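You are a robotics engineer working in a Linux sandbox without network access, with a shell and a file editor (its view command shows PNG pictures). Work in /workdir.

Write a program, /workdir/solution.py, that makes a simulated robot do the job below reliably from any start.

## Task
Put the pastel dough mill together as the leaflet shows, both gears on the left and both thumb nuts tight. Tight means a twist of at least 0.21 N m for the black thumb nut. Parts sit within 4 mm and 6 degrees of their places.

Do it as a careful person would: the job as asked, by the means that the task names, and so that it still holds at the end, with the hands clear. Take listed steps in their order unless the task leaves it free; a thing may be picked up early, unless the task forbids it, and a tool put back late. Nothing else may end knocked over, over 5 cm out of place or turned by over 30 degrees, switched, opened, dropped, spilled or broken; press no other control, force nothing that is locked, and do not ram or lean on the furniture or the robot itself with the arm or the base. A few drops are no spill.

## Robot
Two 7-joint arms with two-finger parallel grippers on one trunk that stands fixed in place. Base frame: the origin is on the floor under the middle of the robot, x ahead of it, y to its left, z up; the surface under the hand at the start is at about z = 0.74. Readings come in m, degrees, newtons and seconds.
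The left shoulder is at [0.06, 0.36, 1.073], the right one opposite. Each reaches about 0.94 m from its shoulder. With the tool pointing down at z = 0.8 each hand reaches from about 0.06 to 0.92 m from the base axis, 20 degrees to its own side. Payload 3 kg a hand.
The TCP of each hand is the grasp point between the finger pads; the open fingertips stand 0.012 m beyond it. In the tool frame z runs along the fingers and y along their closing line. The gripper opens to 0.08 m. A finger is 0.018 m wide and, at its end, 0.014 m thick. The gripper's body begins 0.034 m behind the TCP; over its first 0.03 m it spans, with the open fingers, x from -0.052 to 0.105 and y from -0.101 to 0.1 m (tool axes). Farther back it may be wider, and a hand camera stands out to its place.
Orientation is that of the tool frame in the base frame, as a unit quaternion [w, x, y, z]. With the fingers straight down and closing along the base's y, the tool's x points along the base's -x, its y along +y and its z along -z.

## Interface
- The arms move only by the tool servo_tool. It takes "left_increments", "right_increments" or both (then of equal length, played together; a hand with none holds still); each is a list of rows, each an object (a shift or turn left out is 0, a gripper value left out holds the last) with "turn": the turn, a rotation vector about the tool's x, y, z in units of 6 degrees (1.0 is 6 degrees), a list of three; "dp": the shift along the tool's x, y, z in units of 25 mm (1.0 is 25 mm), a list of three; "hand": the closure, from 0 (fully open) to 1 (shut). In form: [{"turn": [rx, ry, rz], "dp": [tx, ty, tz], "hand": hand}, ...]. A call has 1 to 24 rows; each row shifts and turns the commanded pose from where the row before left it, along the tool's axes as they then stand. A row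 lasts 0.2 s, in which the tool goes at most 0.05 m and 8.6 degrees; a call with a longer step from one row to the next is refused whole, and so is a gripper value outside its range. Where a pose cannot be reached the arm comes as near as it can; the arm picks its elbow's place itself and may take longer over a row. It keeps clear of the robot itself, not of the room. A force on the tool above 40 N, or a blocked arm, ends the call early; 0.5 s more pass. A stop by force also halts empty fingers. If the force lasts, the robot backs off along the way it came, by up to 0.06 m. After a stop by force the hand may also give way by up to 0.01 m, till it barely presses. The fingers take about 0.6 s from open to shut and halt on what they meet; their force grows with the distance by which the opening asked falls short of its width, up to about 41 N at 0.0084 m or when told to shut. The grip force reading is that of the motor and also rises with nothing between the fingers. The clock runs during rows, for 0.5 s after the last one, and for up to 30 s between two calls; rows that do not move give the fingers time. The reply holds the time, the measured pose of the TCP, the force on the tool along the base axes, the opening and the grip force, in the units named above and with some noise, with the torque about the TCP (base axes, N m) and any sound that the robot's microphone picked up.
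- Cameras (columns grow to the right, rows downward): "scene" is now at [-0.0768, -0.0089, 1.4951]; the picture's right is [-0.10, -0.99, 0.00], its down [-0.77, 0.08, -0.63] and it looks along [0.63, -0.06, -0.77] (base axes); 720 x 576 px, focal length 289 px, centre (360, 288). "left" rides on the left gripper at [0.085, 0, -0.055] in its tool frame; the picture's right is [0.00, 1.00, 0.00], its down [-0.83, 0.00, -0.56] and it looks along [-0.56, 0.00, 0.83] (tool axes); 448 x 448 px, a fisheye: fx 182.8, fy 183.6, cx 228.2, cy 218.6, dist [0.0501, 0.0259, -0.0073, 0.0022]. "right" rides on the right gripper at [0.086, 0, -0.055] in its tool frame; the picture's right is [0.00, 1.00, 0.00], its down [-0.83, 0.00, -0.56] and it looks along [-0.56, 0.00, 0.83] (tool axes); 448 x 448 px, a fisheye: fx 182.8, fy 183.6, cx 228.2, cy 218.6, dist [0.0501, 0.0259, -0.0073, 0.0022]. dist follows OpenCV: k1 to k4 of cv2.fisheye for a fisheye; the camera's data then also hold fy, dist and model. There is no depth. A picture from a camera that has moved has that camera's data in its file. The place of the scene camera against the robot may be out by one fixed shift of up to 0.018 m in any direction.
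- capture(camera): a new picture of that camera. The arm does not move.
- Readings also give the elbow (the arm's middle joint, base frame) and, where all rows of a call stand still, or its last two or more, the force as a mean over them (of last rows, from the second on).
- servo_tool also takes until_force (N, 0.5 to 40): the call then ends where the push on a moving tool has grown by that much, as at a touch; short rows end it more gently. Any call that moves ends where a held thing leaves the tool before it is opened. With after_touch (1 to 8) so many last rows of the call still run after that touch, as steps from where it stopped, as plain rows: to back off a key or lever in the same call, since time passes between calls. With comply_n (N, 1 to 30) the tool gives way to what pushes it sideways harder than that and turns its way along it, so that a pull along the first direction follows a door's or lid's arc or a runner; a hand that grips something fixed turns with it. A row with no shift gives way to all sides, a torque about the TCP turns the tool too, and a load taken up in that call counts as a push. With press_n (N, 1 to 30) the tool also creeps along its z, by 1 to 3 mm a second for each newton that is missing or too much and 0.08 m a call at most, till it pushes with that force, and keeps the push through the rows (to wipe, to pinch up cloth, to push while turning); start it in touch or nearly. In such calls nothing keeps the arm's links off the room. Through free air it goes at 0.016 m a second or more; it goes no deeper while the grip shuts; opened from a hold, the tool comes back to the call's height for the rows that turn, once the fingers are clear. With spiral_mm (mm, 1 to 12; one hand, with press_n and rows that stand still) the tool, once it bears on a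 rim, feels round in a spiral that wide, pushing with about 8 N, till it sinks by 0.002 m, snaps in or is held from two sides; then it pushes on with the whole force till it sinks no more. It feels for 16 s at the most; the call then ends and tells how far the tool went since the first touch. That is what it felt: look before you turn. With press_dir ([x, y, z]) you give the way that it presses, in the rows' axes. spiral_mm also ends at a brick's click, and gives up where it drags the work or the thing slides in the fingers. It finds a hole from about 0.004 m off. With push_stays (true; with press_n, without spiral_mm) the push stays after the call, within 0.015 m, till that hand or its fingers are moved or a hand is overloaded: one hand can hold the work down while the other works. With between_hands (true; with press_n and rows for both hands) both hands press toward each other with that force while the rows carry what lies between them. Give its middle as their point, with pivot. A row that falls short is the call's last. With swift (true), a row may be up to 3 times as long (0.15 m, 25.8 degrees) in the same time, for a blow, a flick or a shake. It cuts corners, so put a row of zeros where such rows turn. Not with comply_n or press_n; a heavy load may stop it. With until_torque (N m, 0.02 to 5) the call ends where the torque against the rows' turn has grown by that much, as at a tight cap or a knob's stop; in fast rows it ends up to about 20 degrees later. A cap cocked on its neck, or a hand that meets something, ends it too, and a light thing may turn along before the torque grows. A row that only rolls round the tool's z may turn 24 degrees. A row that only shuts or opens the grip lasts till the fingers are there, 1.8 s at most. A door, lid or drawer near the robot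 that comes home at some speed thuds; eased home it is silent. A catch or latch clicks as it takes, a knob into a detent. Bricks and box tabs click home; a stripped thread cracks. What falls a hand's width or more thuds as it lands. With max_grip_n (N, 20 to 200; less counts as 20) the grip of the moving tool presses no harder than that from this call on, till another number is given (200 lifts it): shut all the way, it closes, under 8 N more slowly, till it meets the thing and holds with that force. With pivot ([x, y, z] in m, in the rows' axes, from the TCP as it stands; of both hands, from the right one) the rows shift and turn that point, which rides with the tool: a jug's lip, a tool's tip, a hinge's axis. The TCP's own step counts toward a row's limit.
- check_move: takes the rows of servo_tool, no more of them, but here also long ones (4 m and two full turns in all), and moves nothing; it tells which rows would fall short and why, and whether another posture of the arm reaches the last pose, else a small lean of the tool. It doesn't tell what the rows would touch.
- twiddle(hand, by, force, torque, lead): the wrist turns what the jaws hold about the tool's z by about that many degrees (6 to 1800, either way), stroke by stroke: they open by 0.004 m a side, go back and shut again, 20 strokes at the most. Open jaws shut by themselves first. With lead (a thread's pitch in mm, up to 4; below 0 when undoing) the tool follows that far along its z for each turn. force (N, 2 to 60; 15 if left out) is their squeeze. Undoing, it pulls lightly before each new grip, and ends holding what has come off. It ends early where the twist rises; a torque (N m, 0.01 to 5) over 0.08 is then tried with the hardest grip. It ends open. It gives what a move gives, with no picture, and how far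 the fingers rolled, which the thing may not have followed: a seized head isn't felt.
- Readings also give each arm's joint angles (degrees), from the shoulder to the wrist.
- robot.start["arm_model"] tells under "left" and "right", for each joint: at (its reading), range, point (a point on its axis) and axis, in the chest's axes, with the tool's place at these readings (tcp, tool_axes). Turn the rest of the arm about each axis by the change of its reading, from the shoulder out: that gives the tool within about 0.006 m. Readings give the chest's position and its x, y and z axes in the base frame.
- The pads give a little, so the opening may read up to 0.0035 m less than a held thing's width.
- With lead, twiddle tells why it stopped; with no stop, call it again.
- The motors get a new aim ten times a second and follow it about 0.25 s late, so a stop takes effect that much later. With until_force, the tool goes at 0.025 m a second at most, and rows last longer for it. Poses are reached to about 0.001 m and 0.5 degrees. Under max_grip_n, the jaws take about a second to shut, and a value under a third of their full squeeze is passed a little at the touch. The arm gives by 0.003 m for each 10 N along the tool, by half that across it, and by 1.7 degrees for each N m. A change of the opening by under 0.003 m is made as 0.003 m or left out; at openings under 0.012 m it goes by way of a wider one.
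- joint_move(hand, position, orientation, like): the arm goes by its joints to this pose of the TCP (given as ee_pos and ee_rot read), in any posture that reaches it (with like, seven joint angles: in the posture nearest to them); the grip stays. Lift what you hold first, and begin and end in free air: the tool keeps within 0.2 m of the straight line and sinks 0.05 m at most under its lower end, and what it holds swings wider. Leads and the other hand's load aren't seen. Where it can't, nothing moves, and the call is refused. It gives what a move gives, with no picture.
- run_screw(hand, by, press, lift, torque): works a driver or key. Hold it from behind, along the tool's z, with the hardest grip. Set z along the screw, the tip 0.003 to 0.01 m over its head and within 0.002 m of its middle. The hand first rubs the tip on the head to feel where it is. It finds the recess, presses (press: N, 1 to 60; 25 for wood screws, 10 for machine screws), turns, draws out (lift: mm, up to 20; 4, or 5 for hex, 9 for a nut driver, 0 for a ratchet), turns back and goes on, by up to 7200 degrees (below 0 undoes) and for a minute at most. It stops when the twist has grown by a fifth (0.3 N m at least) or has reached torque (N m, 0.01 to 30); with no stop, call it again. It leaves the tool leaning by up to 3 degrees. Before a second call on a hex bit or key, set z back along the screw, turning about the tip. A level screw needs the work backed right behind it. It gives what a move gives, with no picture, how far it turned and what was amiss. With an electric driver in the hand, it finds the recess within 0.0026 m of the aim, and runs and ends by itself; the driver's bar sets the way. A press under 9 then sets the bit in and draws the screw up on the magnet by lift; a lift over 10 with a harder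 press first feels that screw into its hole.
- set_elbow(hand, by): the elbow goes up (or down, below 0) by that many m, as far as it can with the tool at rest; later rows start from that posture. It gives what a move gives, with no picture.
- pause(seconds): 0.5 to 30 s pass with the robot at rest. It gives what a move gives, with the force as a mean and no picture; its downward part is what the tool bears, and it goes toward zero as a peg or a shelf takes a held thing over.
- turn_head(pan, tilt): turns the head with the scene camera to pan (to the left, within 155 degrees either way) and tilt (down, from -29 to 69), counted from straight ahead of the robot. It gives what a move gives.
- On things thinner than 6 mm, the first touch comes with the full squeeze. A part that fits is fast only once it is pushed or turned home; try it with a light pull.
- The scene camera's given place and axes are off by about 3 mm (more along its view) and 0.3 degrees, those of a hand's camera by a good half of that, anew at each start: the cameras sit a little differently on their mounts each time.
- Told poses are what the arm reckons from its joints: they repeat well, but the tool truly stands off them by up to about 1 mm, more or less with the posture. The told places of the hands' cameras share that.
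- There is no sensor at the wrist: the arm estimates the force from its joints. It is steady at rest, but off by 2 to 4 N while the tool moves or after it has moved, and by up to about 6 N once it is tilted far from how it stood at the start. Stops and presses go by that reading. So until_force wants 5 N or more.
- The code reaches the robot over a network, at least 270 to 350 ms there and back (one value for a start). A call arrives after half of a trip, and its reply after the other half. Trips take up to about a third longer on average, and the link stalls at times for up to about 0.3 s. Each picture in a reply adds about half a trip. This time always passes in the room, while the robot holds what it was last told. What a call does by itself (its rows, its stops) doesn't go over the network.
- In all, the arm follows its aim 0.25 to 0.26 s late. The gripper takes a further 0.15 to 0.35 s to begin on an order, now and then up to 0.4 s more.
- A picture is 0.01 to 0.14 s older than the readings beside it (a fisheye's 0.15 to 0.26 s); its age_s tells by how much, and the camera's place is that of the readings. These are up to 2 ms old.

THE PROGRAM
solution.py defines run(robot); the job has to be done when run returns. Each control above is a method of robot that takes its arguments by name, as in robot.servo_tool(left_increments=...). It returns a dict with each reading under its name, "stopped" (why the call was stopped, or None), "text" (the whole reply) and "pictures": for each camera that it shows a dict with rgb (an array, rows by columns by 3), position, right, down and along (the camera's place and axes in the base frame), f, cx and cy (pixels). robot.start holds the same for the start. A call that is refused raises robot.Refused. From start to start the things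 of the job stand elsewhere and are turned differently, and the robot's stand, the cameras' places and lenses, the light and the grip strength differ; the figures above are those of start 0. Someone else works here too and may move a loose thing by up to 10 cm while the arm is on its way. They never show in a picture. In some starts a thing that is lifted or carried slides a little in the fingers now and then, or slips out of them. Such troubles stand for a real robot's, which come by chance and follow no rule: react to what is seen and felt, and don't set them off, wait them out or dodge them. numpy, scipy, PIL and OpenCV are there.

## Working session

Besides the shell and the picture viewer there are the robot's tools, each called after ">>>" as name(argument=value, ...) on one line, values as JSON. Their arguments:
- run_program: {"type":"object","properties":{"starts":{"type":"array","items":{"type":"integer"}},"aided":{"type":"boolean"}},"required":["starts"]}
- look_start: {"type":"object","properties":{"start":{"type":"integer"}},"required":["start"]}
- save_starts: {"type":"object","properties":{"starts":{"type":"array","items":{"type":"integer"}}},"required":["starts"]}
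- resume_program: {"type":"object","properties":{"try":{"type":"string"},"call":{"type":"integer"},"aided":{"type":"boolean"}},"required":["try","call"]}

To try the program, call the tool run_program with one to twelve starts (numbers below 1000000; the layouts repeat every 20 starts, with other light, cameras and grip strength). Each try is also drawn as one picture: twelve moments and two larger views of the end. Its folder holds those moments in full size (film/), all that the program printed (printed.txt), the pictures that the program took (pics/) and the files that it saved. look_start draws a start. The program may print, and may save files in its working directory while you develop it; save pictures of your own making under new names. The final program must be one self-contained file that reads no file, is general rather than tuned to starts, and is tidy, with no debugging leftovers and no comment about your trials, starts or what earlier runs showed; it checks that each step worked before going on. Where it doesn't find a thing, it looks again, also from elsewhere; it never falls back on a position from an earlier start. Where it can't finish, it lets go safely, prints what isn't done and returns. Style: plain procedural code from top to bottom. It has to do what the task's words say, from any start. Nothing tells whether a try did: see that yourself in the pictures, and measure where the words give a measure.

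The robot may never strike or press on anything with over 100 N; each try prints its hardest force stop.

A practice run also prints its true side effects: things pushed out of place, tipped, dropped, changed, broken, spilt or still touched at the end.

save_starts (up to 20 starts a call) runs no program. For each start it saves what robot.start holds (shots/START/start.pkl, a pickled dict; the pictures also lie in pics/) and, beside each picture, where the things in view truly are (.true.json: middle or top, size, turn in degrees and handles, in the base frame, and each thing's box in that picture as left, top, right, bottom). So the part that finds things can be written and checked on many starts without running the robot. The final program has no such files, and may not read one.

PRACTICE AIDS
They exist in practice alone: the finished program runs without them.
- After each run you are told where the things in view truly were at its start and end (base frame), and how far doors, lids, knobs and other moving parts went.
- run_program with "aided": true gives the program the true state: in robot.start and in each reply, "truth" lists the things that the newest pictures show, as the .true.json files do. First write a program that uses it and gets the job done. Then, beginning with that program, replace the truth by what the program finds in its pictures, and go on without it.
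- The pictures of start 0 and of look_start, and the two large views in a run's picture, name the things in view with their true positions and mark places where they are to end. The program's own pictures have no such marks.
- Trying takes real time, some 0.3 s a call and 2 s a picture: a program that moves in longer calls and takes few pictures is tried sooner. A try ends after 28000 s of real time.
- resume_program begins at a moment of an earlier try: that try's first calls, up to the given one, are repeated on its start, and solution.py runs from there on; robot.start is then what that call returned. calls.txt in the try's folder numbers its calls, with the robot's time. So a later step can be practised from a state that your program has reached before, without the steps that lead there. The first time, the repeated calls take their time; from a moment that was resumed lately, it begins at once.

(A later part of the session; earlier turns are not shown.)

```bash
cd /workdir && ls && wc -l src/*.py && cat src/a_shapes.py src/b_pictures.py
```

```text
__pycache__
build.sh
dev
old
pics
runs
shots
solution.py
src
start0
viz
  224 src/a_shapes.py
  166 src/b_pictures.py
  249 src/c_matching.py
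  191 src/e_moving.py
  129 src/f_stock.py
  142 src/g_grasps.py
  206 src/h_handling.py
   59 src/i_job.py
 1366 total
"""Puts the pastel dough mill together in the order of its leaflet.

Lengths are in mm and angles in degrees. Poses are 4 x 4 matrices in the robot's base frame, with z counted
from the table top. Things are found by matching their shapes to the pictures of the two hand cameras.
"""
from functools import lru_cache
from itertools import product
from types import SimpleNamespace

import cv2
import numpy as np
from scipy.spatial.transform import Rotation

TABLE = np.array([0.0, 0.0, 740.0])
X, Y, Z = np.eye(3)
S = SimpleNamespace()


# ---------------------------------------------------------------- poses

def shift(x=0.0, y=0.0, z=0.0):
    T = np.eye(4)
    T[:3, 3] = x, y, z
    return T


def turn(vector):
    """The turn about a vector by as many degrees as it is long."""
    T = np.eye(4)
    T[:3, :3] = cv2.Rodrigues(np.radians(np.array(vector, float)))[0]
    return T


def turn_of(T):
    return np.degrees(Rotation.from_matrix(T[:3, :3]).as_rotvec())


def inv(T):
    return np.linalg.inv(T)


def carry(T, points):
    return points @ T[:3, :3].T + T[:3, 3]


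def norm(v):
    return np.linalg.norm(v, axis=-1)


def angle(a, b):
    return np.degrees(np.arccos(np.clip(a @ b / norm(a) / norm(b), -1, 1)))


DOWN = turn(180 * Y)


# ---------------------------------------------------------------- shapes

GREEN, RED, GOLD, BLACK, PALE, WOOD, STEEL, BARE, HOLE, SPACE = range(10)
SIGNS = list(product((-1, 1), repeat=2))


def box(colour, xs, ys, zs):
    """A solid is (colour, the axis about which it is round, its low corner, its high corner)."""
    spans = np.array([sorted(s) if np.ndim(s) else (-s, s) for s in (xs, ys, zs)], float)
    return colour, None, spans[:, 0], spans[:, 1]


def rod(colour, axis, span, radius, centre=(0, 0)):
    spans = [(c - radius, c + radius) for c in centre]
    spans.insert(axis, span)
    return (colour, axis) + box(colour, *spans)[2:]


def block(colour, height, bridge):
    return ([box(colour, 6.5, 10.5, bridge)]
            + [box(colour, (6.5 * s, 12.5 * s), 10.5, (0, height)) for s in (-1, 1)]
            + [box(colour, (12.5 * s, 18 * s), (7.5 * t, 10.5 * t), (0, height)) for s, t in SIGNS])


def roller(end):
    return [rod(STEEL, 0, (-61, 61), 20), rod(STEEL, 0, (-90, end), 6), rod(BLACK, 0, (-99, -90), 20)]


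SHAPES = {
    'frame': [box(GREEN, 62, 115, (0, 8)), box(GOLD, (-61, -57.5), 45, (8, 24))]
    + [box(GREEN, (13.5 * s, 31.5 * s), (68.5 * t, 81.5 * t), (8, 128)) for s, t in SIGNS]
    + [box(GREEN, 13.5, (68.5 * s, 81.5 * s), (8, 40)) for s in (-1, 1)]
    + [rod(STEEL, 2, (128, 144.5), 3.7, (-22 * s, 75 * s)) for s in (-1, 1)]
    + [rod(STEEL, 2, (8, 9), 3.6, (51.3 * s, 104.7 * t)) for s, t in SIGNS],
    'leaflet': [box(PALE, 210, (0, 298), (-1, 0))]
    + [box(SPACE, 212, (13 * k, 298 - 29 * k), (-25 * k - 25, -25 * k - 1)) for k in range(7)],
    'roller rest': [box(WOOD, (69 * s, 81 * s), 62, (0, 34)) for s in (-1, 1)]
    + [box(WOOD, 69, (32 * s, 48 * s), (0, 8)) for s in (-1, 1)]
    + [box(WOOD, (69 * s, 81 * s), (y * t, (y + 9) * t), (34, 43)) for s, t in SIGNS for y in (24, 47)],
    'plate rest': [box(WOOD, (34 * s, 46 * s), 40, (0, 14)) for s in (-1, 1)],
    'flour pan': [box(PALE, 55, 28, (0, 1.5))]
    + [box(PALE, 55, (26.5 * s, 28 * s), (1.5, 22)) for s in (-1, 1)]
    + [box(PALE, (53.5 * s, 55 * s), 26.5, (1.5, 22)) for s in (-1, 1)],
    'bottom bearing': block(GOLD, 22, (0, 15.5)),
    'spacer block': block(PALE, 42, (6.5, 35.5)),
    'top bearing': block(RED, 22, (6.5, 22)) + [rod(RED, 2, (22, 43), 7)],
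    'plain roller': roller(87),
    'hand wheel roller': roller(96) + [rod(RED, 0, (96, 103.5), 34.5), rod(SPACE, 0, (103.5, 134), 29)],
    'top plate': [box(GREEN, 92, 29, (0, 8))]
    + [rod(HOLE, 2, (0, 8), 8.7, (75 * s, 0)) for s in (-1, 1)]
    + [rod(HOLE, 2, (0, 8), 4.5, (75 * s, 22 * s)) for s in (-1, 1)],
    'thumb nut': [rod(BLACK, 2, (0, 12), 10.5), rod(BLACK, 2, (12, 25), 15.4), rod(HOLE, 2, (0, 25), 4)],
}
ROLLERS = ('plain roller', 'hand wheel roller')
PALM = [box(SPACE, 22, 101.5, (-70, -34)), box(SPACE, 32, 104, (-105, -70)), box(SPACE, (-52, -22), 16, (-80, -34))]
WRIST = [box(SPACE, (77, 108), 12, (-80, -60)), box(SPACE, (84, 103), 12, (-60, -50)),
         box(SPACE, (30, 77), 4, (-97, -71)), rod(SPACE, 2, (-130, -100), 46), rod(SPACE, 2, (-260, -130), 56)]
WRIST_JOINT = rod(SPACE, 1, (-100, 100), 55, (88, -207))


def fingers(opening):
    steps = ((0, 14, 12, -6), (0, 20, -6, -16), (4, 27, -16, -34))
    return [box(SPACE, 9, ((opening / 2 + a) * s, (opening / 2 + b) * s), (z0, z1))
            for a, b, z0, z1 in steps for s in (-1, 1)]


def seen_solids(kind):
    return [s for s in SHAPES[kind] if s[0] < HOLE]


def inside(solids, points):
    found = np.zeros(len(points), bool)
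    for _, axis, lo, hi in solids:
        u = (2 * points - lo - hi) / (hi - lo)
        found |= (np.abs(u).max(1) < 1) & (axis is None or (u * u).sum(1) - u[:, axis] ** 2 < 1)
    return found


def crossing(solid, start, way, slack=0.0):
    """At which multiples of way the lines from start enter and leave a solid."""
    _, axis, lo, hi = solid
    half = ((hi - lo) / 2 - slack).astype(way.dtype)
    start = (start - (lo + hi) / 2).astype(way.dtype)
    enter, leave = -np.inf, np.inf
    for k in range(3) if axis is None else (axis,):
        rate = 1 / (way[..., k] + 1e-9)
        middle, reach = -start[..., k] * rate, half[k] * np.abs(rate)
        enter, leave = np.maximum(enter, middle - reach), np.minimum(leave, middle + reach)
    if axis is not None:
        i, j = (axis + 1) % 3, (axis + 2) % 3
        square = way[..., i] ** 2 + way[..., j] ** 2 + 1e-12
        middle = -(start[..., i] * way[..., i] + start[..., j] * way[..., j]) / square
        gap = middle ** 2 - (start[..., i] ** 2 + start[..., j] ** 2 - half[i] ** 2) / square
        reach = np.sign(gap) * np.sqrt(np.abs(gap))
        enter, leave = np.maximum(enter, middle - reach), np.minimum(leave, middle + reach)
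    return enter, leave


def skin(solid, step):
    """Points all over the surface of a solid."""
    _, axis, lo, hi = solid
    lines = [np.linspace(-1, 1, int(np.ceil(size / step)) + 1) for size in hi - lo]
    u = np.vstack([np.stack(np.meshgrid(*[(-1, 1) if i == k else lines[i] for i in range(3)]), -1).reshape(-1, 3)
                   for k in range(3)])
    if axis is not None:
        across = np.arange(3) != axis
        u[:, across] /= np.maximum(norm(u[:, across]), 1)[:, None]
    return (lo + hi) / 2 + np.unique(u, axis=0) * (hi - lo) / 2


@lru_cache(None)
def cloud(kind, step):
    return np.vstack([skin(s, step * (3 if kind == 'leaflet' else 1)) for s in SHAPES[kind] if s[0] != HOLE])


@lru_cache(None)
def middle(kind):
    points = np.vstack([s[2:] for s in seen_solids(kind)])
    return (points.min(0) + points.max(0)) / 2


@lru_cache(None)
def extent(kind):
    return norm(np.ptp(np.vstack([s[2:] for s in seen_solids(kind)]), axis=0))


@lru_cache(None)
def creases(kind):
    """Points 1 mm apart along the sharp edges of a shape, each with the direction of its edge."""
    found = []
    for colour, axis, lo, hi in SHAPES[kind]:
        for k in () if colour == SPACE else range(3) if axis is None else (axis,):
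            way, a, b = np.roll(np.eye(3), -k, 0)
            centre, half = (lo + hi) / 2, (hi - lo) / 2
            if axis is None:
                for s, t in SIGNS:
                    points = centre + half * (s * a + t * b) + np.outer(np.arange(0.7 - half[k], half[k] - 0.5), way)
                    filled = sum(inside(seen_solids(kind), points + 0.15 * (i * a + j * b)) for i, j in SIGNS)
                    found += [np.r_[p, way] for p in points[filled % 2 == 1]]
            else:
                radius = half @ a
                for s, t in product((-1, 1), np.arange(0, 2 * np.pi, 1 / radius)):
                    out = np.cos(t) * a + np.sin(t) * b
                    point = centre + s * half * way + radius * out
                    if colour != HOLE or s > 0 or kind == 'thumb nut':
                        found.append(np.r_[point, np.cross(way, out)])
    return np.array(found)


def outline(kind, eye, stride):
    """The edge points of a shape that an eye sees, with their directions, in the shape's own frame."""
    found = [creases(kind)[::stride]]
    for _, axis, lo, hi in seen_solids(kind):
        if axis is not None:
            way, a, b = np.roll(np.eye(3), -axis, 0)
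            centre, half = (lo + hi) / 2, (hi - lo) / 2
            u, v = (eye - centre) @ a, (eye - centre) @ b
            along = np.outer(np.arange(0.7 - half[axis], half[axis] - 0.5, stride), way)
            for s in (-1, 1):
                t = np.arctan2(v, u) + s * np.arccos(min(1, half @ a / np.hypot(u, v)))
                points = centre + along + half @ a * (np.cos(t) * a + np.sin(t) * b)
                found.append(np.c_[points, np.tile(way, (len(points), 1))])
    found = np.vstack(found)
    clear = np.ones(len(found), bool)
    for solid in seen_solids(kind):
        enter, leave = crossing(solid, found[:, :3], eye - found[:, :3], 0.08)
        clear &= leave <= np.maximum(enter, 0)
    return found[clear, :3], found[clear, 3:]


# ---------------------------------------------------------------- pictures

FAR = 1e4


def grid(centre, reach, step, heights=(0,)):
    lines = [np.arange(c - r, c + r + 1e-6, step) for c, r in zip(centre, np.broadcast_to(reach, 2))]
    return np.stack(np.meshgrid(*lines, heights), -1).reshape(-1, 3).astype(float)


def bend(lens, theta):
    return theta * np.polyval(np.r_[lens['dist'][::-1], 1].astype(theta.dtype), theta * theta)


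def pixel_rays(lens):
    rows, cols = np.indices(lens['rgb'].shape[:2])
    x, y = (cols - lens['cx']) / lens['f'], (rows - lens['cy']) / lens['fy']
    radius = np.hypot(x, y) + 1e-9
    thetas = np.linspace(0, 1.6, 800)
    theta = np.interp(radius, bend(lens, thetas), thetas)
    return np.dstack([np.sin(theta) * x / radius, np.sin(theta) * y / radius, np.cos(theta)]).astype(np.float32)


def camera(view):
    return view['told'] @ S.mount[view['hand']]


def project(view, points):
    """The pixels of points and their distances from the camera."""
    lens = view['lens']
    q = carry(inv(camera(view)).astype(points.dtype), points)
    radius = np.hypot(q[..., 0], q[..., 1]) + 1e-6
    scale = bend(lens, np.minimum(np.arctan2(radius, q[..., 2]), 1.6)) / radius
    pixels = np.stack([lens['f'] * scale * q[..., 0] + lens['cx'], lens['fy'] * scale * q[..., 1] + lens['cy']], -1)
    return pixels, np.hypot(radius, q[..., 2])


def lookup(image, pixels):
    cols = np.clip(pixels[..., 0] + 0.5, 0, image.shape[1] - 1).astype(np.int32)
    rows = np.clip(pixels[..., 1] + 0.5, 0, image.shape[0] - 1).astype(np.int32)
    return image[rows, cols]


def render(view, solids, T):
    """For each pixel the distance to the solids at pose T, and their colour there."""
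    depth = np.full(view['rays'].shape[:2], FAR, np.float32)
    colours = np.full(depth.shape, -1, np.int8)
    eye = inv(T) @ camera(view)
    lattice = np.array(list(product(np.linspace(0, 1, 4), repeat=3)))
    for solid in solids:
        pixels = project(view, carry(T, solid[2] + lattice * (solid[3] - solid[2])))[0]
        pad = 2 + 0.05 * np.ptp(pixels, axis=0)
        (x0, y0), (x1, y1) = np.maximum([pixels.min(0) - pad, pixels.max(0) + pad], 0).astype(int)
        window = np.s_[y0:y1, x0:x1]
        enter, leave = crossing(solid, eye[:3, 3], view['rays'][window] @ eye[:3, :3].T.astype(np.float32))
        hit = (enter < leave) & (enter > 0) & (enter < depth[window])
        depth[window][hit], colours[window][hit] = enter[hit], solid[0]
    return depth, colours


def grow(image, pixels):
    return cv2.dilate(image, cv2.getStructuringElement(cv2.MORPH_ELLIPSE, (2 * pixels + 1,) * 2))


def band(value, *corners):
    """Rises from 0 to 1 between the first two corners, and falls again between the last two."""
    return np.interp(value, corners, (0, 1, 1, 0)).astype(np.float32)


def colour_maps(view):
    """How much each pixel looks like each colour, judged against the table top as this camera sees it."""
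    tone = np.log(cv2.GaussianBlur(view['rgb'], (0, 0), 0.5) + 6)
    if view['hand'] not in S.table_tone:
        pixels, distance = project(view, grid((550, 0), (170, 520), 10))
        S.table_tone[view['hand']] = np.median(lookup(tone, pixels)[distance < lookup(view['free'], pixels)], axis=0)
    tone -= S.table_tone[view['hand']]
    tone = np.dstack([tone.mean(2), tone[..., 0] - tone[..., 1], tone[..., 1] - tone[..., 2]])
    near_table = (tone[..., 0] > -0.6) & (np.abs(tone[..., 1]) < 0.06) & (np.abs(tone[..., 2]) < 0.065)
    sums = np.dstack([tone, np.ones_like(tone[..., 0])]) * (near_table & (view['free'] == FAR))[..., None]
    sums = cv2.resize(cv2.GaussianBlur(sums[::4, ::4], (0, 0), 6), tone.shape[1::-1])
    light, red, yellow = np.moveaxis(tone - sums[..., :3] / (sums[..., 3:] + 0.03), -1, 0)
    grey = band(red, -0.22, -0.12, 0.08, 0.18)
    bare = band(red, -0.08, -0.04, 0.04, 0.08) * band(yellow, -0.06, -0.03, 0.05, 0.1) * band(light, -0.7, -0.4, 0.2, 0.4)
    return np.dstack([
        band(red, -9, -8, -0.26, -0.12),
        band(red, 0.3, 0.48, 8, 9),
        band(yellow, 0.25, 0.4, 8, 9) * band(red, -0.15, 0, 0.4, 0.55),
        band(light, -9, -8, -0.6, -0.3) * grey * band(yellow + 0.15 * light, -9, -8, -0.13, -0.07),
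        band(yellow, -9, -8, -0.06, -0.02) * grey * band(light, -1.0, -0.6, 8, 9),
        band(red, 0.05, 0.12, 0.3, 0.42) * band(yellow, 0.03, 0.1, 0.36, 0.5),
        1 - bare,
        bare])


def told_pose(picture):
    T = shift(*(np.array(picture['position']) * 1000 - TABLE))
    T[:3, :3] = Rotation.from_matrix(np.c_[picture['right'], picture['down'], picture['along']]).as_matrix()
    return T


def make_view(hand, picture, opening):
    """A picture with its camera and its hand, with how far each pixel sees past the hand, and with its colours."""
    told = told_pose(picture)
    tool = told @ S.camera_to_tool[hand]
    if hand not in S.rays:
        S.rays[hand] = pixel_rays(picture)
    rgb = cv2.GaussianBlur(picture['rgb'].astype(np.float32), (0, 0), 0.5)
    view = dict(hand=hand, lens=picture, told=told, tool=tool, rays=S.rays[hand], rgb=rgb)
    depth = render(view, PALM + fingers(opening), tool)[0]
    depth[view['rays'][..., 2] < 0.43] = depth[[0, -1]] = depth[:, [0, -1]] = 0
    view['free'] = -grow(-depth, 3)
    view['colours'] = colour_maps(view)
    return view


def among(views, things):
    """Copies of the views in which these things hide what is behind them and account for their own colours."""
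    views = [dict(view, free=view['free'].copy(), colours=view['colours'].copy()) for view in views]
    for view, thing in product(views, things):
        depth, colours = render(view, seen_solids(thing.kind), thing.pose)
        view['free'] = np.minimum(view['free'], -grow(-depth, 1))
        for colour in np.unique(colours[depth < FAR]):
            view['colours'][grow((colours == colour).astype(np.uint8), 2) > 0, colour] = np.nan
        depth = np.minimum(depth, render(view, [s for s in SHAPES[thing.kind] if s[0] == SPACE], thing.pose)[0])
        rows, cols = np.nonzero(grow((depth < FAR).astype(np.uint8), 2))
        shiny = (PALE, BLACK) * (thing.kind in ('flour pan',) + ROLLERS)
        view['colours'][rows[:, None], cols[:, None], range(BARE) if thing.kind == 'leaflet' else (STEEL,) + shiny] = np.nan
    return views


def agreement(views, points, colours):
    """How well the views show these colours at these points; where they hardly show a point, a third."""
    total = weight = 0
    for view in views:
        pixels, distance = project(view, points.astype(np.float32))
        cols, rows = np.moveaxis(np.clip(pixels + 0.5, 0, len(view['free']) - 1).astype(np.int32), -1, 0)
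        value = view['colours'][rows, cols, colours]
        share = ((distance < view['free'][rows, cols] + 3) & (value >= 0)) / distance ** 2
        total, weight = total + share * np.nan_to_num(value), weight + share
    return (total + 1e-6 / 3) / (weight + 1e-6)


def find_table(views):
    """The outline of the table top."""
    spots = grid((600, 0), (500, 800), 5)
    bare = agreement(views, spots, BARE).reshape(321, 201) > 0.65
    bare = cv2.morphologyEx(bare.astype(np.uint8), cv2.MORPH_OPEN, np.ones((5, 5)))
    _, patches, sizes, _ = cv2.connectedComponentsWithStats(bare)
    large = (patches > 0) & (sizes[patches, cv2.CC_STAT_AREA] > 1500)
    return cv2.approxPolyDP(cv2.convexHull(spots[large.ravel(), :2].astype(np.float32)), 4, True)[:, 0]


def on_table(points, margin=0.0):
    sides = np.roll(S.table, -1, 0) - S.table
    inward = sides[:, ::-1] * (-1, 1) / norm(sides)[:, None]
    return (points[..., :2] @ inward.T - (S.table * inward).sum(1)).min(-1) > margin


def blank_surroundings(view):
    """Takes the colours of floor and walls out of a view."""
    eye = camera(view)
    ways = view['rays'] @ eye[:3, :3].T
    off = ~on_table(eye[:3, 3] + ways * (eye[2, 3] / np.maximum(-ways[..., 2:], 1e-3)), 3)
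    return dict(view, colours=np.where(off[..., None], np.nan, view['colours']))
```

```bash
cd /workdir && cat src/c_matching.py src/e_moving.py
```

```text
# ---------------------------------------------------------------- matching shapes to pictures

LOOSE = (20, 20, 20, 20, 20, 20)
LEVEL = (20, 20, 0.5, 0.02, 0.02, 20)
FLAT = (20, 20, 0.05, 0.02, 0.02, 20)


def edge_points(view, kind, T):
    """The edge points of a shape in a view: places, pixels, normals, and pixels per mm along the normals."""
    eye = camera(view)[:3, 3]
    stride = max(1.5 * norm(eye - carry(T, middle(kind))) / view['lens']['f'], len(creases(kind)) / 1500, 1)
    points, ways = outline(kind, carry(inv(T), eye), round(stride))
    points, ways = carry(T, points), ways @ T[:3, :3].T
    pixels, distance = project(view, points)
    seen = distance < lookup(view['free'], pixels) + 1
    points, ways, pixels = points[seen], ways[seen], pixels[seen]
    slopes = (project(view, points[:, None] + 0.1 * np.eye(3))[0] - pixels[:, None]) * 10
    along = np.einsum('nk,nkd->nd', ways, slopes)
    normals = along[:, ::-1] * (-1, 1) / (norm(along)[:, None] + 1e-9)
    return points, pixels, normals, np.einsum('nkd,nd->nk', slopes, normals)


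def edge_profiles(view, pixels, normals, reach):
    """Steps along the normals, and at each step how steep an edge of the picture lies there and just where."""
    steps = np.arange(-reach - 0.75, reach + 0.76, 0.25)
    profile = np.zeros((len(pixels), len(steps), 3), np.float32)
    for aside in (-0.7, 0.7) if len(pixels) else ():
        at = (pixels + aside * normals[:, ::-1] * (-1, 1))[:, None] + steps[:, None] * normals[:, None]
        profile += cv2.remap(view['rgb'], at.astype(np.float32), None, cv2.INTER_CUBIC) / 2
    slope = norm(profile[:, 4:] - profile[:, :-4])
    before, here, after = slope[:, :-2], slope[:, 1:-1], slope[:, 2:]
    between = np.clip(0.5 * (before - after) / np.minimum(before + after - 2 * here, -1e-6), -1, 1)
    return here * ((here >= before) & (here > after)), steps[3:-3] + 0.25 * between


def clarity(slope):
    return np.clip((slope - 2.5) / 7, 0, 1)


def nearest_edges(view, pixels, normals, reach):
    """How far along each normal the picture has an edge, and how clear that edge is, from 0 to 1."""
    slopes, offsets = edge_profiles(view, pixels, normals, reach)
    best = np.arange(len(pixels)), (np.sqrt(slopes) * np.exp(-0.5 * (offsets / (0.6 * reach)) ** 2)).argmax(1)
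    return offsets[best], clarity(slopes[best])


def pixel_rates(points, slopes, about):
    """How far edge points move in the picture for each mm along and each degree about the axes of a pose."""
    return np.c_[slopes @ about[:3, :3], np.radians(np.cross(points - about[:3, 3], slopes) @ about[:3, :3])]


def nudged(T, step, about):
    return about @ shift(*step[:3]) @ turn(step[3:6]) @ inv(about) @ T


def sweep(kind, T, views, spans, about=None):
    """Tries all small moves within spans, along and about the axes of about, and takes the one that meets most edges."""
    about = shift(*carry(T, middle(kind))) if about is None else about
    moves = np.array(list(product(*[np.linspace(-span, span, 15) if span else [0] for span in spans])), np.float32)
    merit = -norm(moves / (np.array(spans) + 1e-9))
    for view in views:
        points, pixels, normals, slopes = (a[::1 + len(a) // 300] for a in edge_points(view, kind, T))
        if len(points) > 10:
            offsets = moves @ pixel_rates(points, slopes, about).T.astype(np.float32)
            reach = min(np.ceil(np.abs(offsets).max()) + 2, 30)
            edges = np.sqrt(np.clip(edge_profiles(view, pixels, normals, reach)[0] - 2.5, 0, 25) / 25)
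            edges = cv2.filter2D(edges, -1, np.exp(-np.linspace(-2, 2, 17) ** 2 * 150 / (50 + reach ** 2))[None])
            columns = np.clip((offsets + reach) * 4 + 0.5, 0, edges.shape[1] - 1).astype(np.int32)
            merit = merit + np.minimum(edges, 1)[np.arange(len(points)), columns].sum(1)
    return nudged(T, moves[merit.argmax()].astype(float), about)


def fit(kind, T, views, spread, reaches=(3, 2, 1.5, 1.5), about=None, mounts=False):
    """Moves a shape till its edges lie on those in the views. spread tells how far it may shift along and turn
    about the axes of the pose about. With mounts, the cameras' seats on the hands are corrected too."""
    about = shift(*carry(T, middle(kind))) if about is None else about
    firmness = 1 / np.r_[spread, [2, 2, 2, 0.3, 0.3, 0.3] * 2] ** 2
    moved = np.zeros(18)
    for reach in reaches:
        matrix, pull = np.diag(firmness), -firmness * moved
        for view in views:
            points, pixels, normals, slopes = edge_points(view, kind, T)
            offset, clear = nearest_edges(view, pixels, normals, reach)
            seat = -pixel_rates(points, slopes, camera(view)) * mounts
            rates = np.c_[pixel_rates(points, slopes, about), seat * (view['hand'] == 'left'), seat * (view['hand'] == 'right')]
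            weighted = rates.T * clear / (1 + (offset / (0.3 * reach)) ** 2)
            matrix, pull = matrix + weighted @ rates, pull + weighted @ offset
        step = np.linalg.solve(matrix, pull)
        moved += step
        T = nudged(T, step, about)
        for hand, k in (('left', 6), ('right', 12)) if mounts else ():
            S.mount[hand] = S.mount[hand] @ shift(*step[k:k + 3]) @ turn(step[k + 3:k + 6])
    return T


def grades(kind, T, views):
    """How well a shape at T matches the views, each from 0 to 1: its colours, its edges, the edges seen on it."""
    sums = np.zeros((4, 2))
    for view in views:
        depth, colours = render(view, seen_solids(kind), T)
        x, y, w, h = cv2.boundingRect((depth < view['free']).astype(np.uint8))
        if w < 2 or h < 2:
            continue
        corner = np.maximum((x - 5, y - 5), 0)
        window = np.s_[corner[1]:y + h + 5, corner[0]:x + w + 5]
        depth, colours, free, maps = depth[window], colours[window], view['free'][window], view['colours'][window]
        for colour in np.unique(colours[depth < free]):
            mask = ((depth < free) & (colours == colour)).astype(np.uint8)
            rim = (grow(mask, 4) > grow(mask, 1)) & (depth == FAR) & (free > grow(depth * mask, 4))
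            for k, values in enumerate((maps[..., colour][mask > 0], maps[..., colour][rim])):
                sums[k] += np.array([np.nansum(values), np.sum(values >= 0)]) * (0.1 if colour == STEEL else 1)
        _, pixels, normals, _ = edge_points(view, kind, T)
        offset, clear = nearest_edges(view, pixels, normals, 1.5)
        sums[2] += np.sum(clear * np.exp(-(offset / 0.8) ** 2)), len(pixels)
        drawn = np.zeros(depth.shape, np.uint8)
        drawn[tuple(lookup(np.dstack(np.indices(depth.shape)), pixels - corner).T)] = 1
        slope = np.hypot(*[norm(cv2.Sobel(view['rgb'][window], -1, i, 1 - i)) / 8 for i in (0, 1)])
        slope = np.clip(slope - 2.5, 0, 12) * grow((depth < free).astype(np.uint8), 1)
        sums[3] += np.sum(slope * cv2.dilate(drawn, np.ones((3, 3)))), np.sum(slope)
    on, around, edges, explained = sums[:, 0] / (sums[:, 1] + (20, 5, 10, 200))
    return np.array([on - around, edges, explained])


def grade(kind, T, views):
    return grades(kind, T, views) @ (0.4, 0.45, 0.15)


@lru_cache(None)
def marks(kind):
    """Some points just under the surface of a shape for each of its colours, the most telling colour first."""
    if kind == 'leaflet':
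        foot = np.r_[np.linspace(-204, 204, 16), [-204, 204] * 4][:, None] * X
        return {PALE: foot + 5 * Y, BARE: np.r_[foot[:16] + (0, -10, 8), foot[16:] * 1.09]}
    found = {}
    for colour, axis, lo, hi in sorted(seen_solids(kind), key=lambda solid: solid[0]):
        inset = np.minimum((hi - lo) * 0.3, 2)
        found.setdefault(colour, []).append(skin((colour, axis, lo + inset, hi - inset), 3))
    chosen = {}
    for colour, groups in found.items():
        points = np.vstack(groups)
        gaps, chosen[colour] = norm(points - points.mean(0)), []
        for _ in range(48 // len(found)):
            chosen[colour].append(points[gaps.argmax()])
            gaps = np.minimum(gaps, norm(points - chosen[colour][-1]))
    return {colour: np.array(points) for colour, points in chosen.items()}


def resting(kind, T):
    """The pose T moved up or down till the shape stands on the table."""
    return shift(z=-carry(T, cloud(kind, 4.0))[:, 2].min()) @ T


@lru_cache(None)
def ways_to_lie(kind, fallen):
    """The poses in which a thing can lie, apart from its yaw and its place on the table."""
    on_end, on_side, on_head = turn(90 * Y), turn(90 * X), turn(180 * Y)
    turns = {'bottom bearing': [on_end, on_side, on_head], 'spacer block': [on_end, on_side],
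             'top bearing': [on_end, on_side, turn(125 * Y), turn(100 * X), on_head], 'thumb nut': [on_side, on_head],
             'flour pan': [on_end, on_side, on_head], 'top plate': [on_head]}.get(kind, []) * fallen
    raised = {'top plate': [shift(z=14)], 'plain roller': [shift(z=40)],
              'hand wheel roller': [shift(z=40), resting(kind, turn(-4.3 * Y))]}.get(kind, [])
    if kind == 'leaflet':
        return [shift(z=5) @ turn(61 * X)]
    return raised + [resting(kind, T) for T in [np.eye(4)] * (kind != 'hand wheel roller') + turns]


def colour_merit(kind, views, poses):
    """For an array of poses, how well the colours in the views agree with a shape there."""
    groups = marks(kind)
    points = np.vstack(list(groups.values()))
    placed = points @ np.swapaxes(poses[..., :3, :3], -1, -2) + poses[..., None, :3, 3]
    seen = agreement(views, placed, np.repeat(list(groups), len(points) // len(groups)))
    return seen.reshape(seen.shape[:-1] + (len(groups), -1)).mean(-1).prod(-1)


def climb(kind, views, T, size):
    """Slides and turns a shape to where its colours agree best."""
    for step in (6, 4, 4, 3, 2, 1):
        centre = shift(*carry(T, middle(kind)))
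        poses = np.array([shift(x * step, y * step) @ centre @ turn(yaw * step * 120 / size * Z) @ inv(centre) @ T
                          for x, y, yaw in product((0, -1, 1), repeat=3)])
        T = poses[colour_merit(kind, views, poses).argmax()]
    return T


def guesses(kind, views, spots, fallen, count):
    """The likeliest poses of a thing by its colours alone. spots are places on which it may lie."""
    colour, anchor = next((c, (p.min(0) + p.max(0)) / 2) for c, p in marks(kind).items())
    size = extent(kind)
    yaws = {'frame': np.arange(-24, 25, 4), 'leaflet': np.arange(-130, -49, 5), 'thumb nut': np.arange(0, 180, 20)}
    yaws = yaws.get(kind, np.arange(0, 360, 6 if size > 100 else 20))
    found = []
    for lying in ways_to_lie(kind, fallen):
        lying = shift(*-carry(lying, anchor)[:2]) @ lying
        likely = agreement(views, spots + carry(lying, anchor), colour)
        if kind == 'leaflet':
            likely *= agreement(views, spots - 20 * X, BARE) > 0.5
        places = spots[likely > max(0.35, 0.5 * likely.max())]
        if not len(places):
            continue
        places = places[np.random.default_rng(0).permutation(len(places))[:250]]
        poses = np.array([shift(*place) for place in places])[:, None] @ [turn(yaw * Z) @ lying for yaw in yaws]
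        poses, kept = poses.reshape(-1, 4, 4), []
        for T in poses[np.argsort(-colour_merit(kind, views, poses))[:200]]:
            if len(kept) < count and all(apart(kind, T, other) > 0.15 * size for other in kept):
                kept.append(T)
        found += [climb(kind, views, T, size) for T in kept]
    merits = [colour_merit(kind, views, T) for T in found]
    return [T for T, merit in zip(found, merits) if merit > 0.7 * max(merits)]


def alike(kind):
    """The turns of a shape that leave it as it was."""
    if kind == 'thumb nut':
        return [turn(yaw * Z) for yaw in range(0, 360, 15)]
    if kind in ('frame', 'leaflet') + ROLLERS:
        return [np.eye(4)]
    turns = [np.eye(4), turn(180 * Z)]
    return turns + [T @ shift(z=42) @ turn(180 * X) for T in turns if kind == 'spacer block']


def apart(kind, A, B):
    """How far the points of a shape at pose A lie from their like at pose B."""
    points = np.vstack(list(marks(kind).values()))
    if kind in ROLLERS:
        points = points * X
    return min(norm(carry(A @ T, points) - carry(B, points)).max() for T in alike(kind))


def settle(kind, T, views):
    """Fits a shape that lies on something level, from up to some mm off."""
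    T = sweep(kind, T, views, (9, 9, 0, 0, 0, min(20, 1200 / extent(kind))))
    return fit(kind, T, views, FLAT)


def best_match(kind, poses, views):
    """The grade and the pose of the best fit that starts from one of these poses."""
    if not poses:
        return 0, None
    T = max([settle(kind, T, views) for T in poses], key=lambda T: grade(kind, T, views))
    if kind in ('frame', 'leaflet'):
        return grade(kind, T, views), T
    level = fit(kind, T, views, LEVEL, (1.5, 1.5))
    tipped = fit(kind, T, views, LOOSE, (4, 3, 2, 2, 1.5, 1.5))
    if grade(kind, tipped, views) > grade(kind, level, views) + (0 if kind in ROLLERS else 0.05):
        level = tipped
    return grade(kind, level, views), level


# ---------------------------------------------------------------- moving the arms

SIDE = {'left': 1, 'right': -1}
OTHER = {'left': 'right', 'right': 'left'}
MAP_CORNER, MAP_CELL, MAP_SIZE = np.array([0.0, -900.0]), 1.5, (800, 1200)
MOST_STRAIN = 5


class Setback(Exception):
    """A step did not go as planned."""


def tool(hand):
    T = shift(*(np.array(S.read[hand + '_ee_pos']) * 1000 - TABLE))
    T[:3, :3] = Rotation.from_quat(np.roll(S.read[hand + '_ee_rot'], -1)).as_matrix()
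    return T


def opening(hand):
    return S.read[hand + '_width'] * 1000


def call(name, **arguments):
    """Calls one of the robot's controls, keeps its readings and notices when the held part is gone."""
    reply = getattr(S.robot, name)(**arguments)
    S.read.update(reply)
    part = S.held
    if part and ('left the tool' in (reply.get('stopped') or '') or opening(part.hand) < part.width - 5):
        part.pose, S.held, S.mishap = tool(part.hand) @ part.grip, None, True
        S.missing.append(part)
        raise Setback('the %s slipped out of the fingers' % part.kind)
    return reply


def look(hand):
    return make_view(hand, call('capture', camera=hand)['pictures'][hand], opening(hand))


def set_opening(hand, width):
    call('servo_tool', **{hand + '_increments': [{'hand': float(np.clip(1 - width / 80, 0, 1))}]})


def rows_through(poses):
    steps = [inv(A) @ B for A, B in zip(poses, poses[1:])]
    return [{'dp': (T[:3, 3] / 25).tolist(), 'turn': (turn_of(T) / 6).tolist()} for T in steps]


def line(A, B, stride, swing):
    """Poses from A to B, at most stride mm and swing degrees apart."""
    way, spin = B[:3, 3] - A[:3, 3], turn_of(inv(A) @ B)
    count = max(1, int(np.ceil(max(norm(way) / stride, norm(spin) / swing))))
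    return [shift(*way * k / count) @ A @ turn(spin * k / count) for k in range(1, count + 1)]


def follow(hand, poses, **options):
    """Takes the hand through the poses. Tells whether it got to the last one."""
    poses = [tool(hand)] + poses
    for k in range(0, len(poses) - 1, 24):
        stopped = call('servo_tool', **{hand + '_increments': rows_through(poses[k:k + 25])}, **options)['stopped']
        miss = inv(poses[k:k + 25][-1]) @ tool(hand)
        if stopped or norm(miss[:3, 3]) > 10 or norm(turn_of(miss)) > 3:
            return False
    return True


def ease(hand, goal, stride=5.0):
    """Moves straight and slowly, and stops at a touch. Tells whether the hand got there."""
    return follow(hand, line(tool(hand), goal, stride, 2), until_force=9)


def map_cells(points):
    cells = np.clip((points[..., :2] - MAP_CORNER) / MAP_CELL, 0, np.array(MAP_SIZE) - 1).astype(np.int32)
    return cells[..., 0], cells[..., 1]


def height_map(things, margin):
    """The height of the highest thing within margin of each place on the table."""
    heights = np.zeros(MAP_SIZE, np.float32)
    for thing in things:
        points = carry(thing.pose, cloud(thing.kind, 2.0))
        np.maximum.at(heights, map_cells(points), points[:, 2] + 12 * (thing.kind == 'leaflet'))
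    return grow(heights, max(1, round(margin / MAP_CELL)))


def headroom(heights, points):
    return (points[:, 2] - heights[map_cells(points)]).min()


@lru_cache(None)
def hand_points(width):
    return np.vstack([skin(solid, 4) for solid in fingers(width)] + [skin(solid, 6) for solid in PALM + WRIST[:3]]
                     + [skin(solid, 12) for solid in WRIST[3:]])


@lru_cache(None)
def joint_points():
    return skin(WRIST_JOINT, 20)


def arm_points(hand, T, width):
    """Points all over the hand at pose T and on the wrist joint behind it, which stands toward the shoulder."""
    back = np.r_[(60, 360 * SIDE[hand]) - T[:2, 3], 0] @ T[:3, :3]
    joint = T @ turn(np.degrees(np.arctan2(back[1], back[0])) * Z)
    return np.vstack([carry(T, hand_points(round(width))), carry(joint, joint_points())])


def polar(hand, T):
    """A tool pose as distance and bearing from the shoulder, roll from the middle of the wrist's range, height, lean."""
    x, y = T[:2, 3] - (60, 360 * SIDE[hand])
    bearing = np.degrees(np.arctan2(y, x))
    axis = np.array([T[1, 2], -T[0, 2], 0])
    lean = axis / (norm(axis) + 1e-12) * angle(-Z, T[:3, 2])
    level = turn(-lean) @ T
    roll = np.degrees(np.arctan2(-level[1, 0], -level[0, 0])) - bearing + 45 * SIDE[hand]
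    return np.r_[np.hypot(x, y), bearing, (roll + 180) % 360 - 180, T[2, 3], lean[:2]]


def from_polar(hand, radius, bearing, roll, z, lean_x=0.0, lean_y=0.0):
    x, y = radius * np.cos(np.radians(bearing)), radius * np.sin(np.radians(bearing))
    yaw = bearing + roll - 45 * SIDE[hand]
    return shift(60 + x, 360 * SIDE[hand] + y, z) @ turn((lean_x, lean_y, 0)) @ turn(yaw * Z) @ DOWN


def strain(hand, T):
    """How awkward a tool pose is for an arm: too far out, too close in, or too near the end of the wrist's roll."""
    radius, _, roll = polar(hand, T @ shift(z=-207))[:3]
    return (max(0, radius - 690) / 40) ** 2 + (max(0, 400 - radius) / 45) ** 2 + (max(0, abs(roll) - 120) / 16) ** 2


def arc(hand, A, B, stride, swing):
    """Poses from A to B that swing round the shoulder and keep the wrist within its range."""
    a, b = polar(hand, A), polar(hand, B)
    d = b - a
    length = norm(np.r_[d[0], np.radians(d[1]) * max(a[0], b[0]), d[3]])
    count = max(1, int(np.ceil(max(length / stride, np.hypot(d[1] + d[2], norm(d[4:])) / swing))))
    return [from_polar(hand, *(a + d * k / count)) for k in range(1, count + 1)]


def paced(poses, stride, swing):
    """Rows along a finely divided path, which speed up and slow down gently and let the arm come to rest."""
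    fine = [poses[0]] + [T for A, B in zip(poses, poses[1:]) for T in line(A, B, 1.5, 0.5)]
    work = np.cumsum([0] + [max(norm(B[:3, 3] - A[:3, 3]) / stride, norm(turn_of(inv(A) @ B)) / swing)
                            for A, B in zip(fine, fine[1:])])
    pace = np.ones(int(np.ceil(work[-1])) + 1)
    pace[[0, -1]] = 0.5
    marks = np.searchsorted(work, np.cumsum(pace) / pace.sum() * work[-1] - 1e-9)
    return [fine[min(k, len(fine) - 1)] for k in marks] + [fine[-1]] * 3


def travel(hand, goal):
    """Takes the hand and what it holds over everything on the way, to a pose or to a safe height above it."""
    load = S.held if S.held and S.held.hand == hand else None
    heights = np.maximum(height_map(S.things, 14), 0 if load else 70)
    path = [tool(hand)] + arc(hand, tool(hand), goal, 10, 5)
    need = []
    for T in path:
        points = arm_points(hand, T, opening(hand))
        if load:
            points = np.vstack([points, carry(T @ load.grip, cloud(load.kind, 4.0))])
        need.append(max(T[2, 3] + 16 - headroom(heights, points), 0 if load else T[2, 3]))
    order = np.arange(len(need))
    need = np.minimum(np.maximum.accumulate(need), np.maximum.accumulate(need[::-1])[::-1])
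    need[0] = max(need[0], path[0][2, 3])
    need = (need - 14 * np.maximum(np.abs(order - order[:, None]) - 1, 0)).max(1)
    route = [path[0]] + [shift(z=z - T[2, 3]) @ T for z, T in zip(need, path)]
    if not follow(hand, paced(route, *((22, 6) if load else (38, 7.8)))):
        raise Setback('the %s arm was held up on its way' % hand)


def within_reach(hand, poses):
    """Whether the arm can go through these poses in turn."""
    poses = [tool(hand)] + poses
    path = poses[:1] + [T for A, B in zip(poses, poses[1:]) for T in arc(hand, A, B, 250, 70)]
    try:
        return 'every row is in reach' in call('check_move', **{hand + '_increments': rows_through(path)})['text']
    except S.robot.Refused:
        return False


def park(hand):
    goal = shift(400, 620 * SIDE[hand], 350) @ DOWN
    if norm(tool(hand)[:3, 3] - goal[:3, 3]) > 30:
        travel(hand, goal)


def look_from(hand, T):
    park(OTHER[hand])
    travel(hand, T)
    return look(hand)
```

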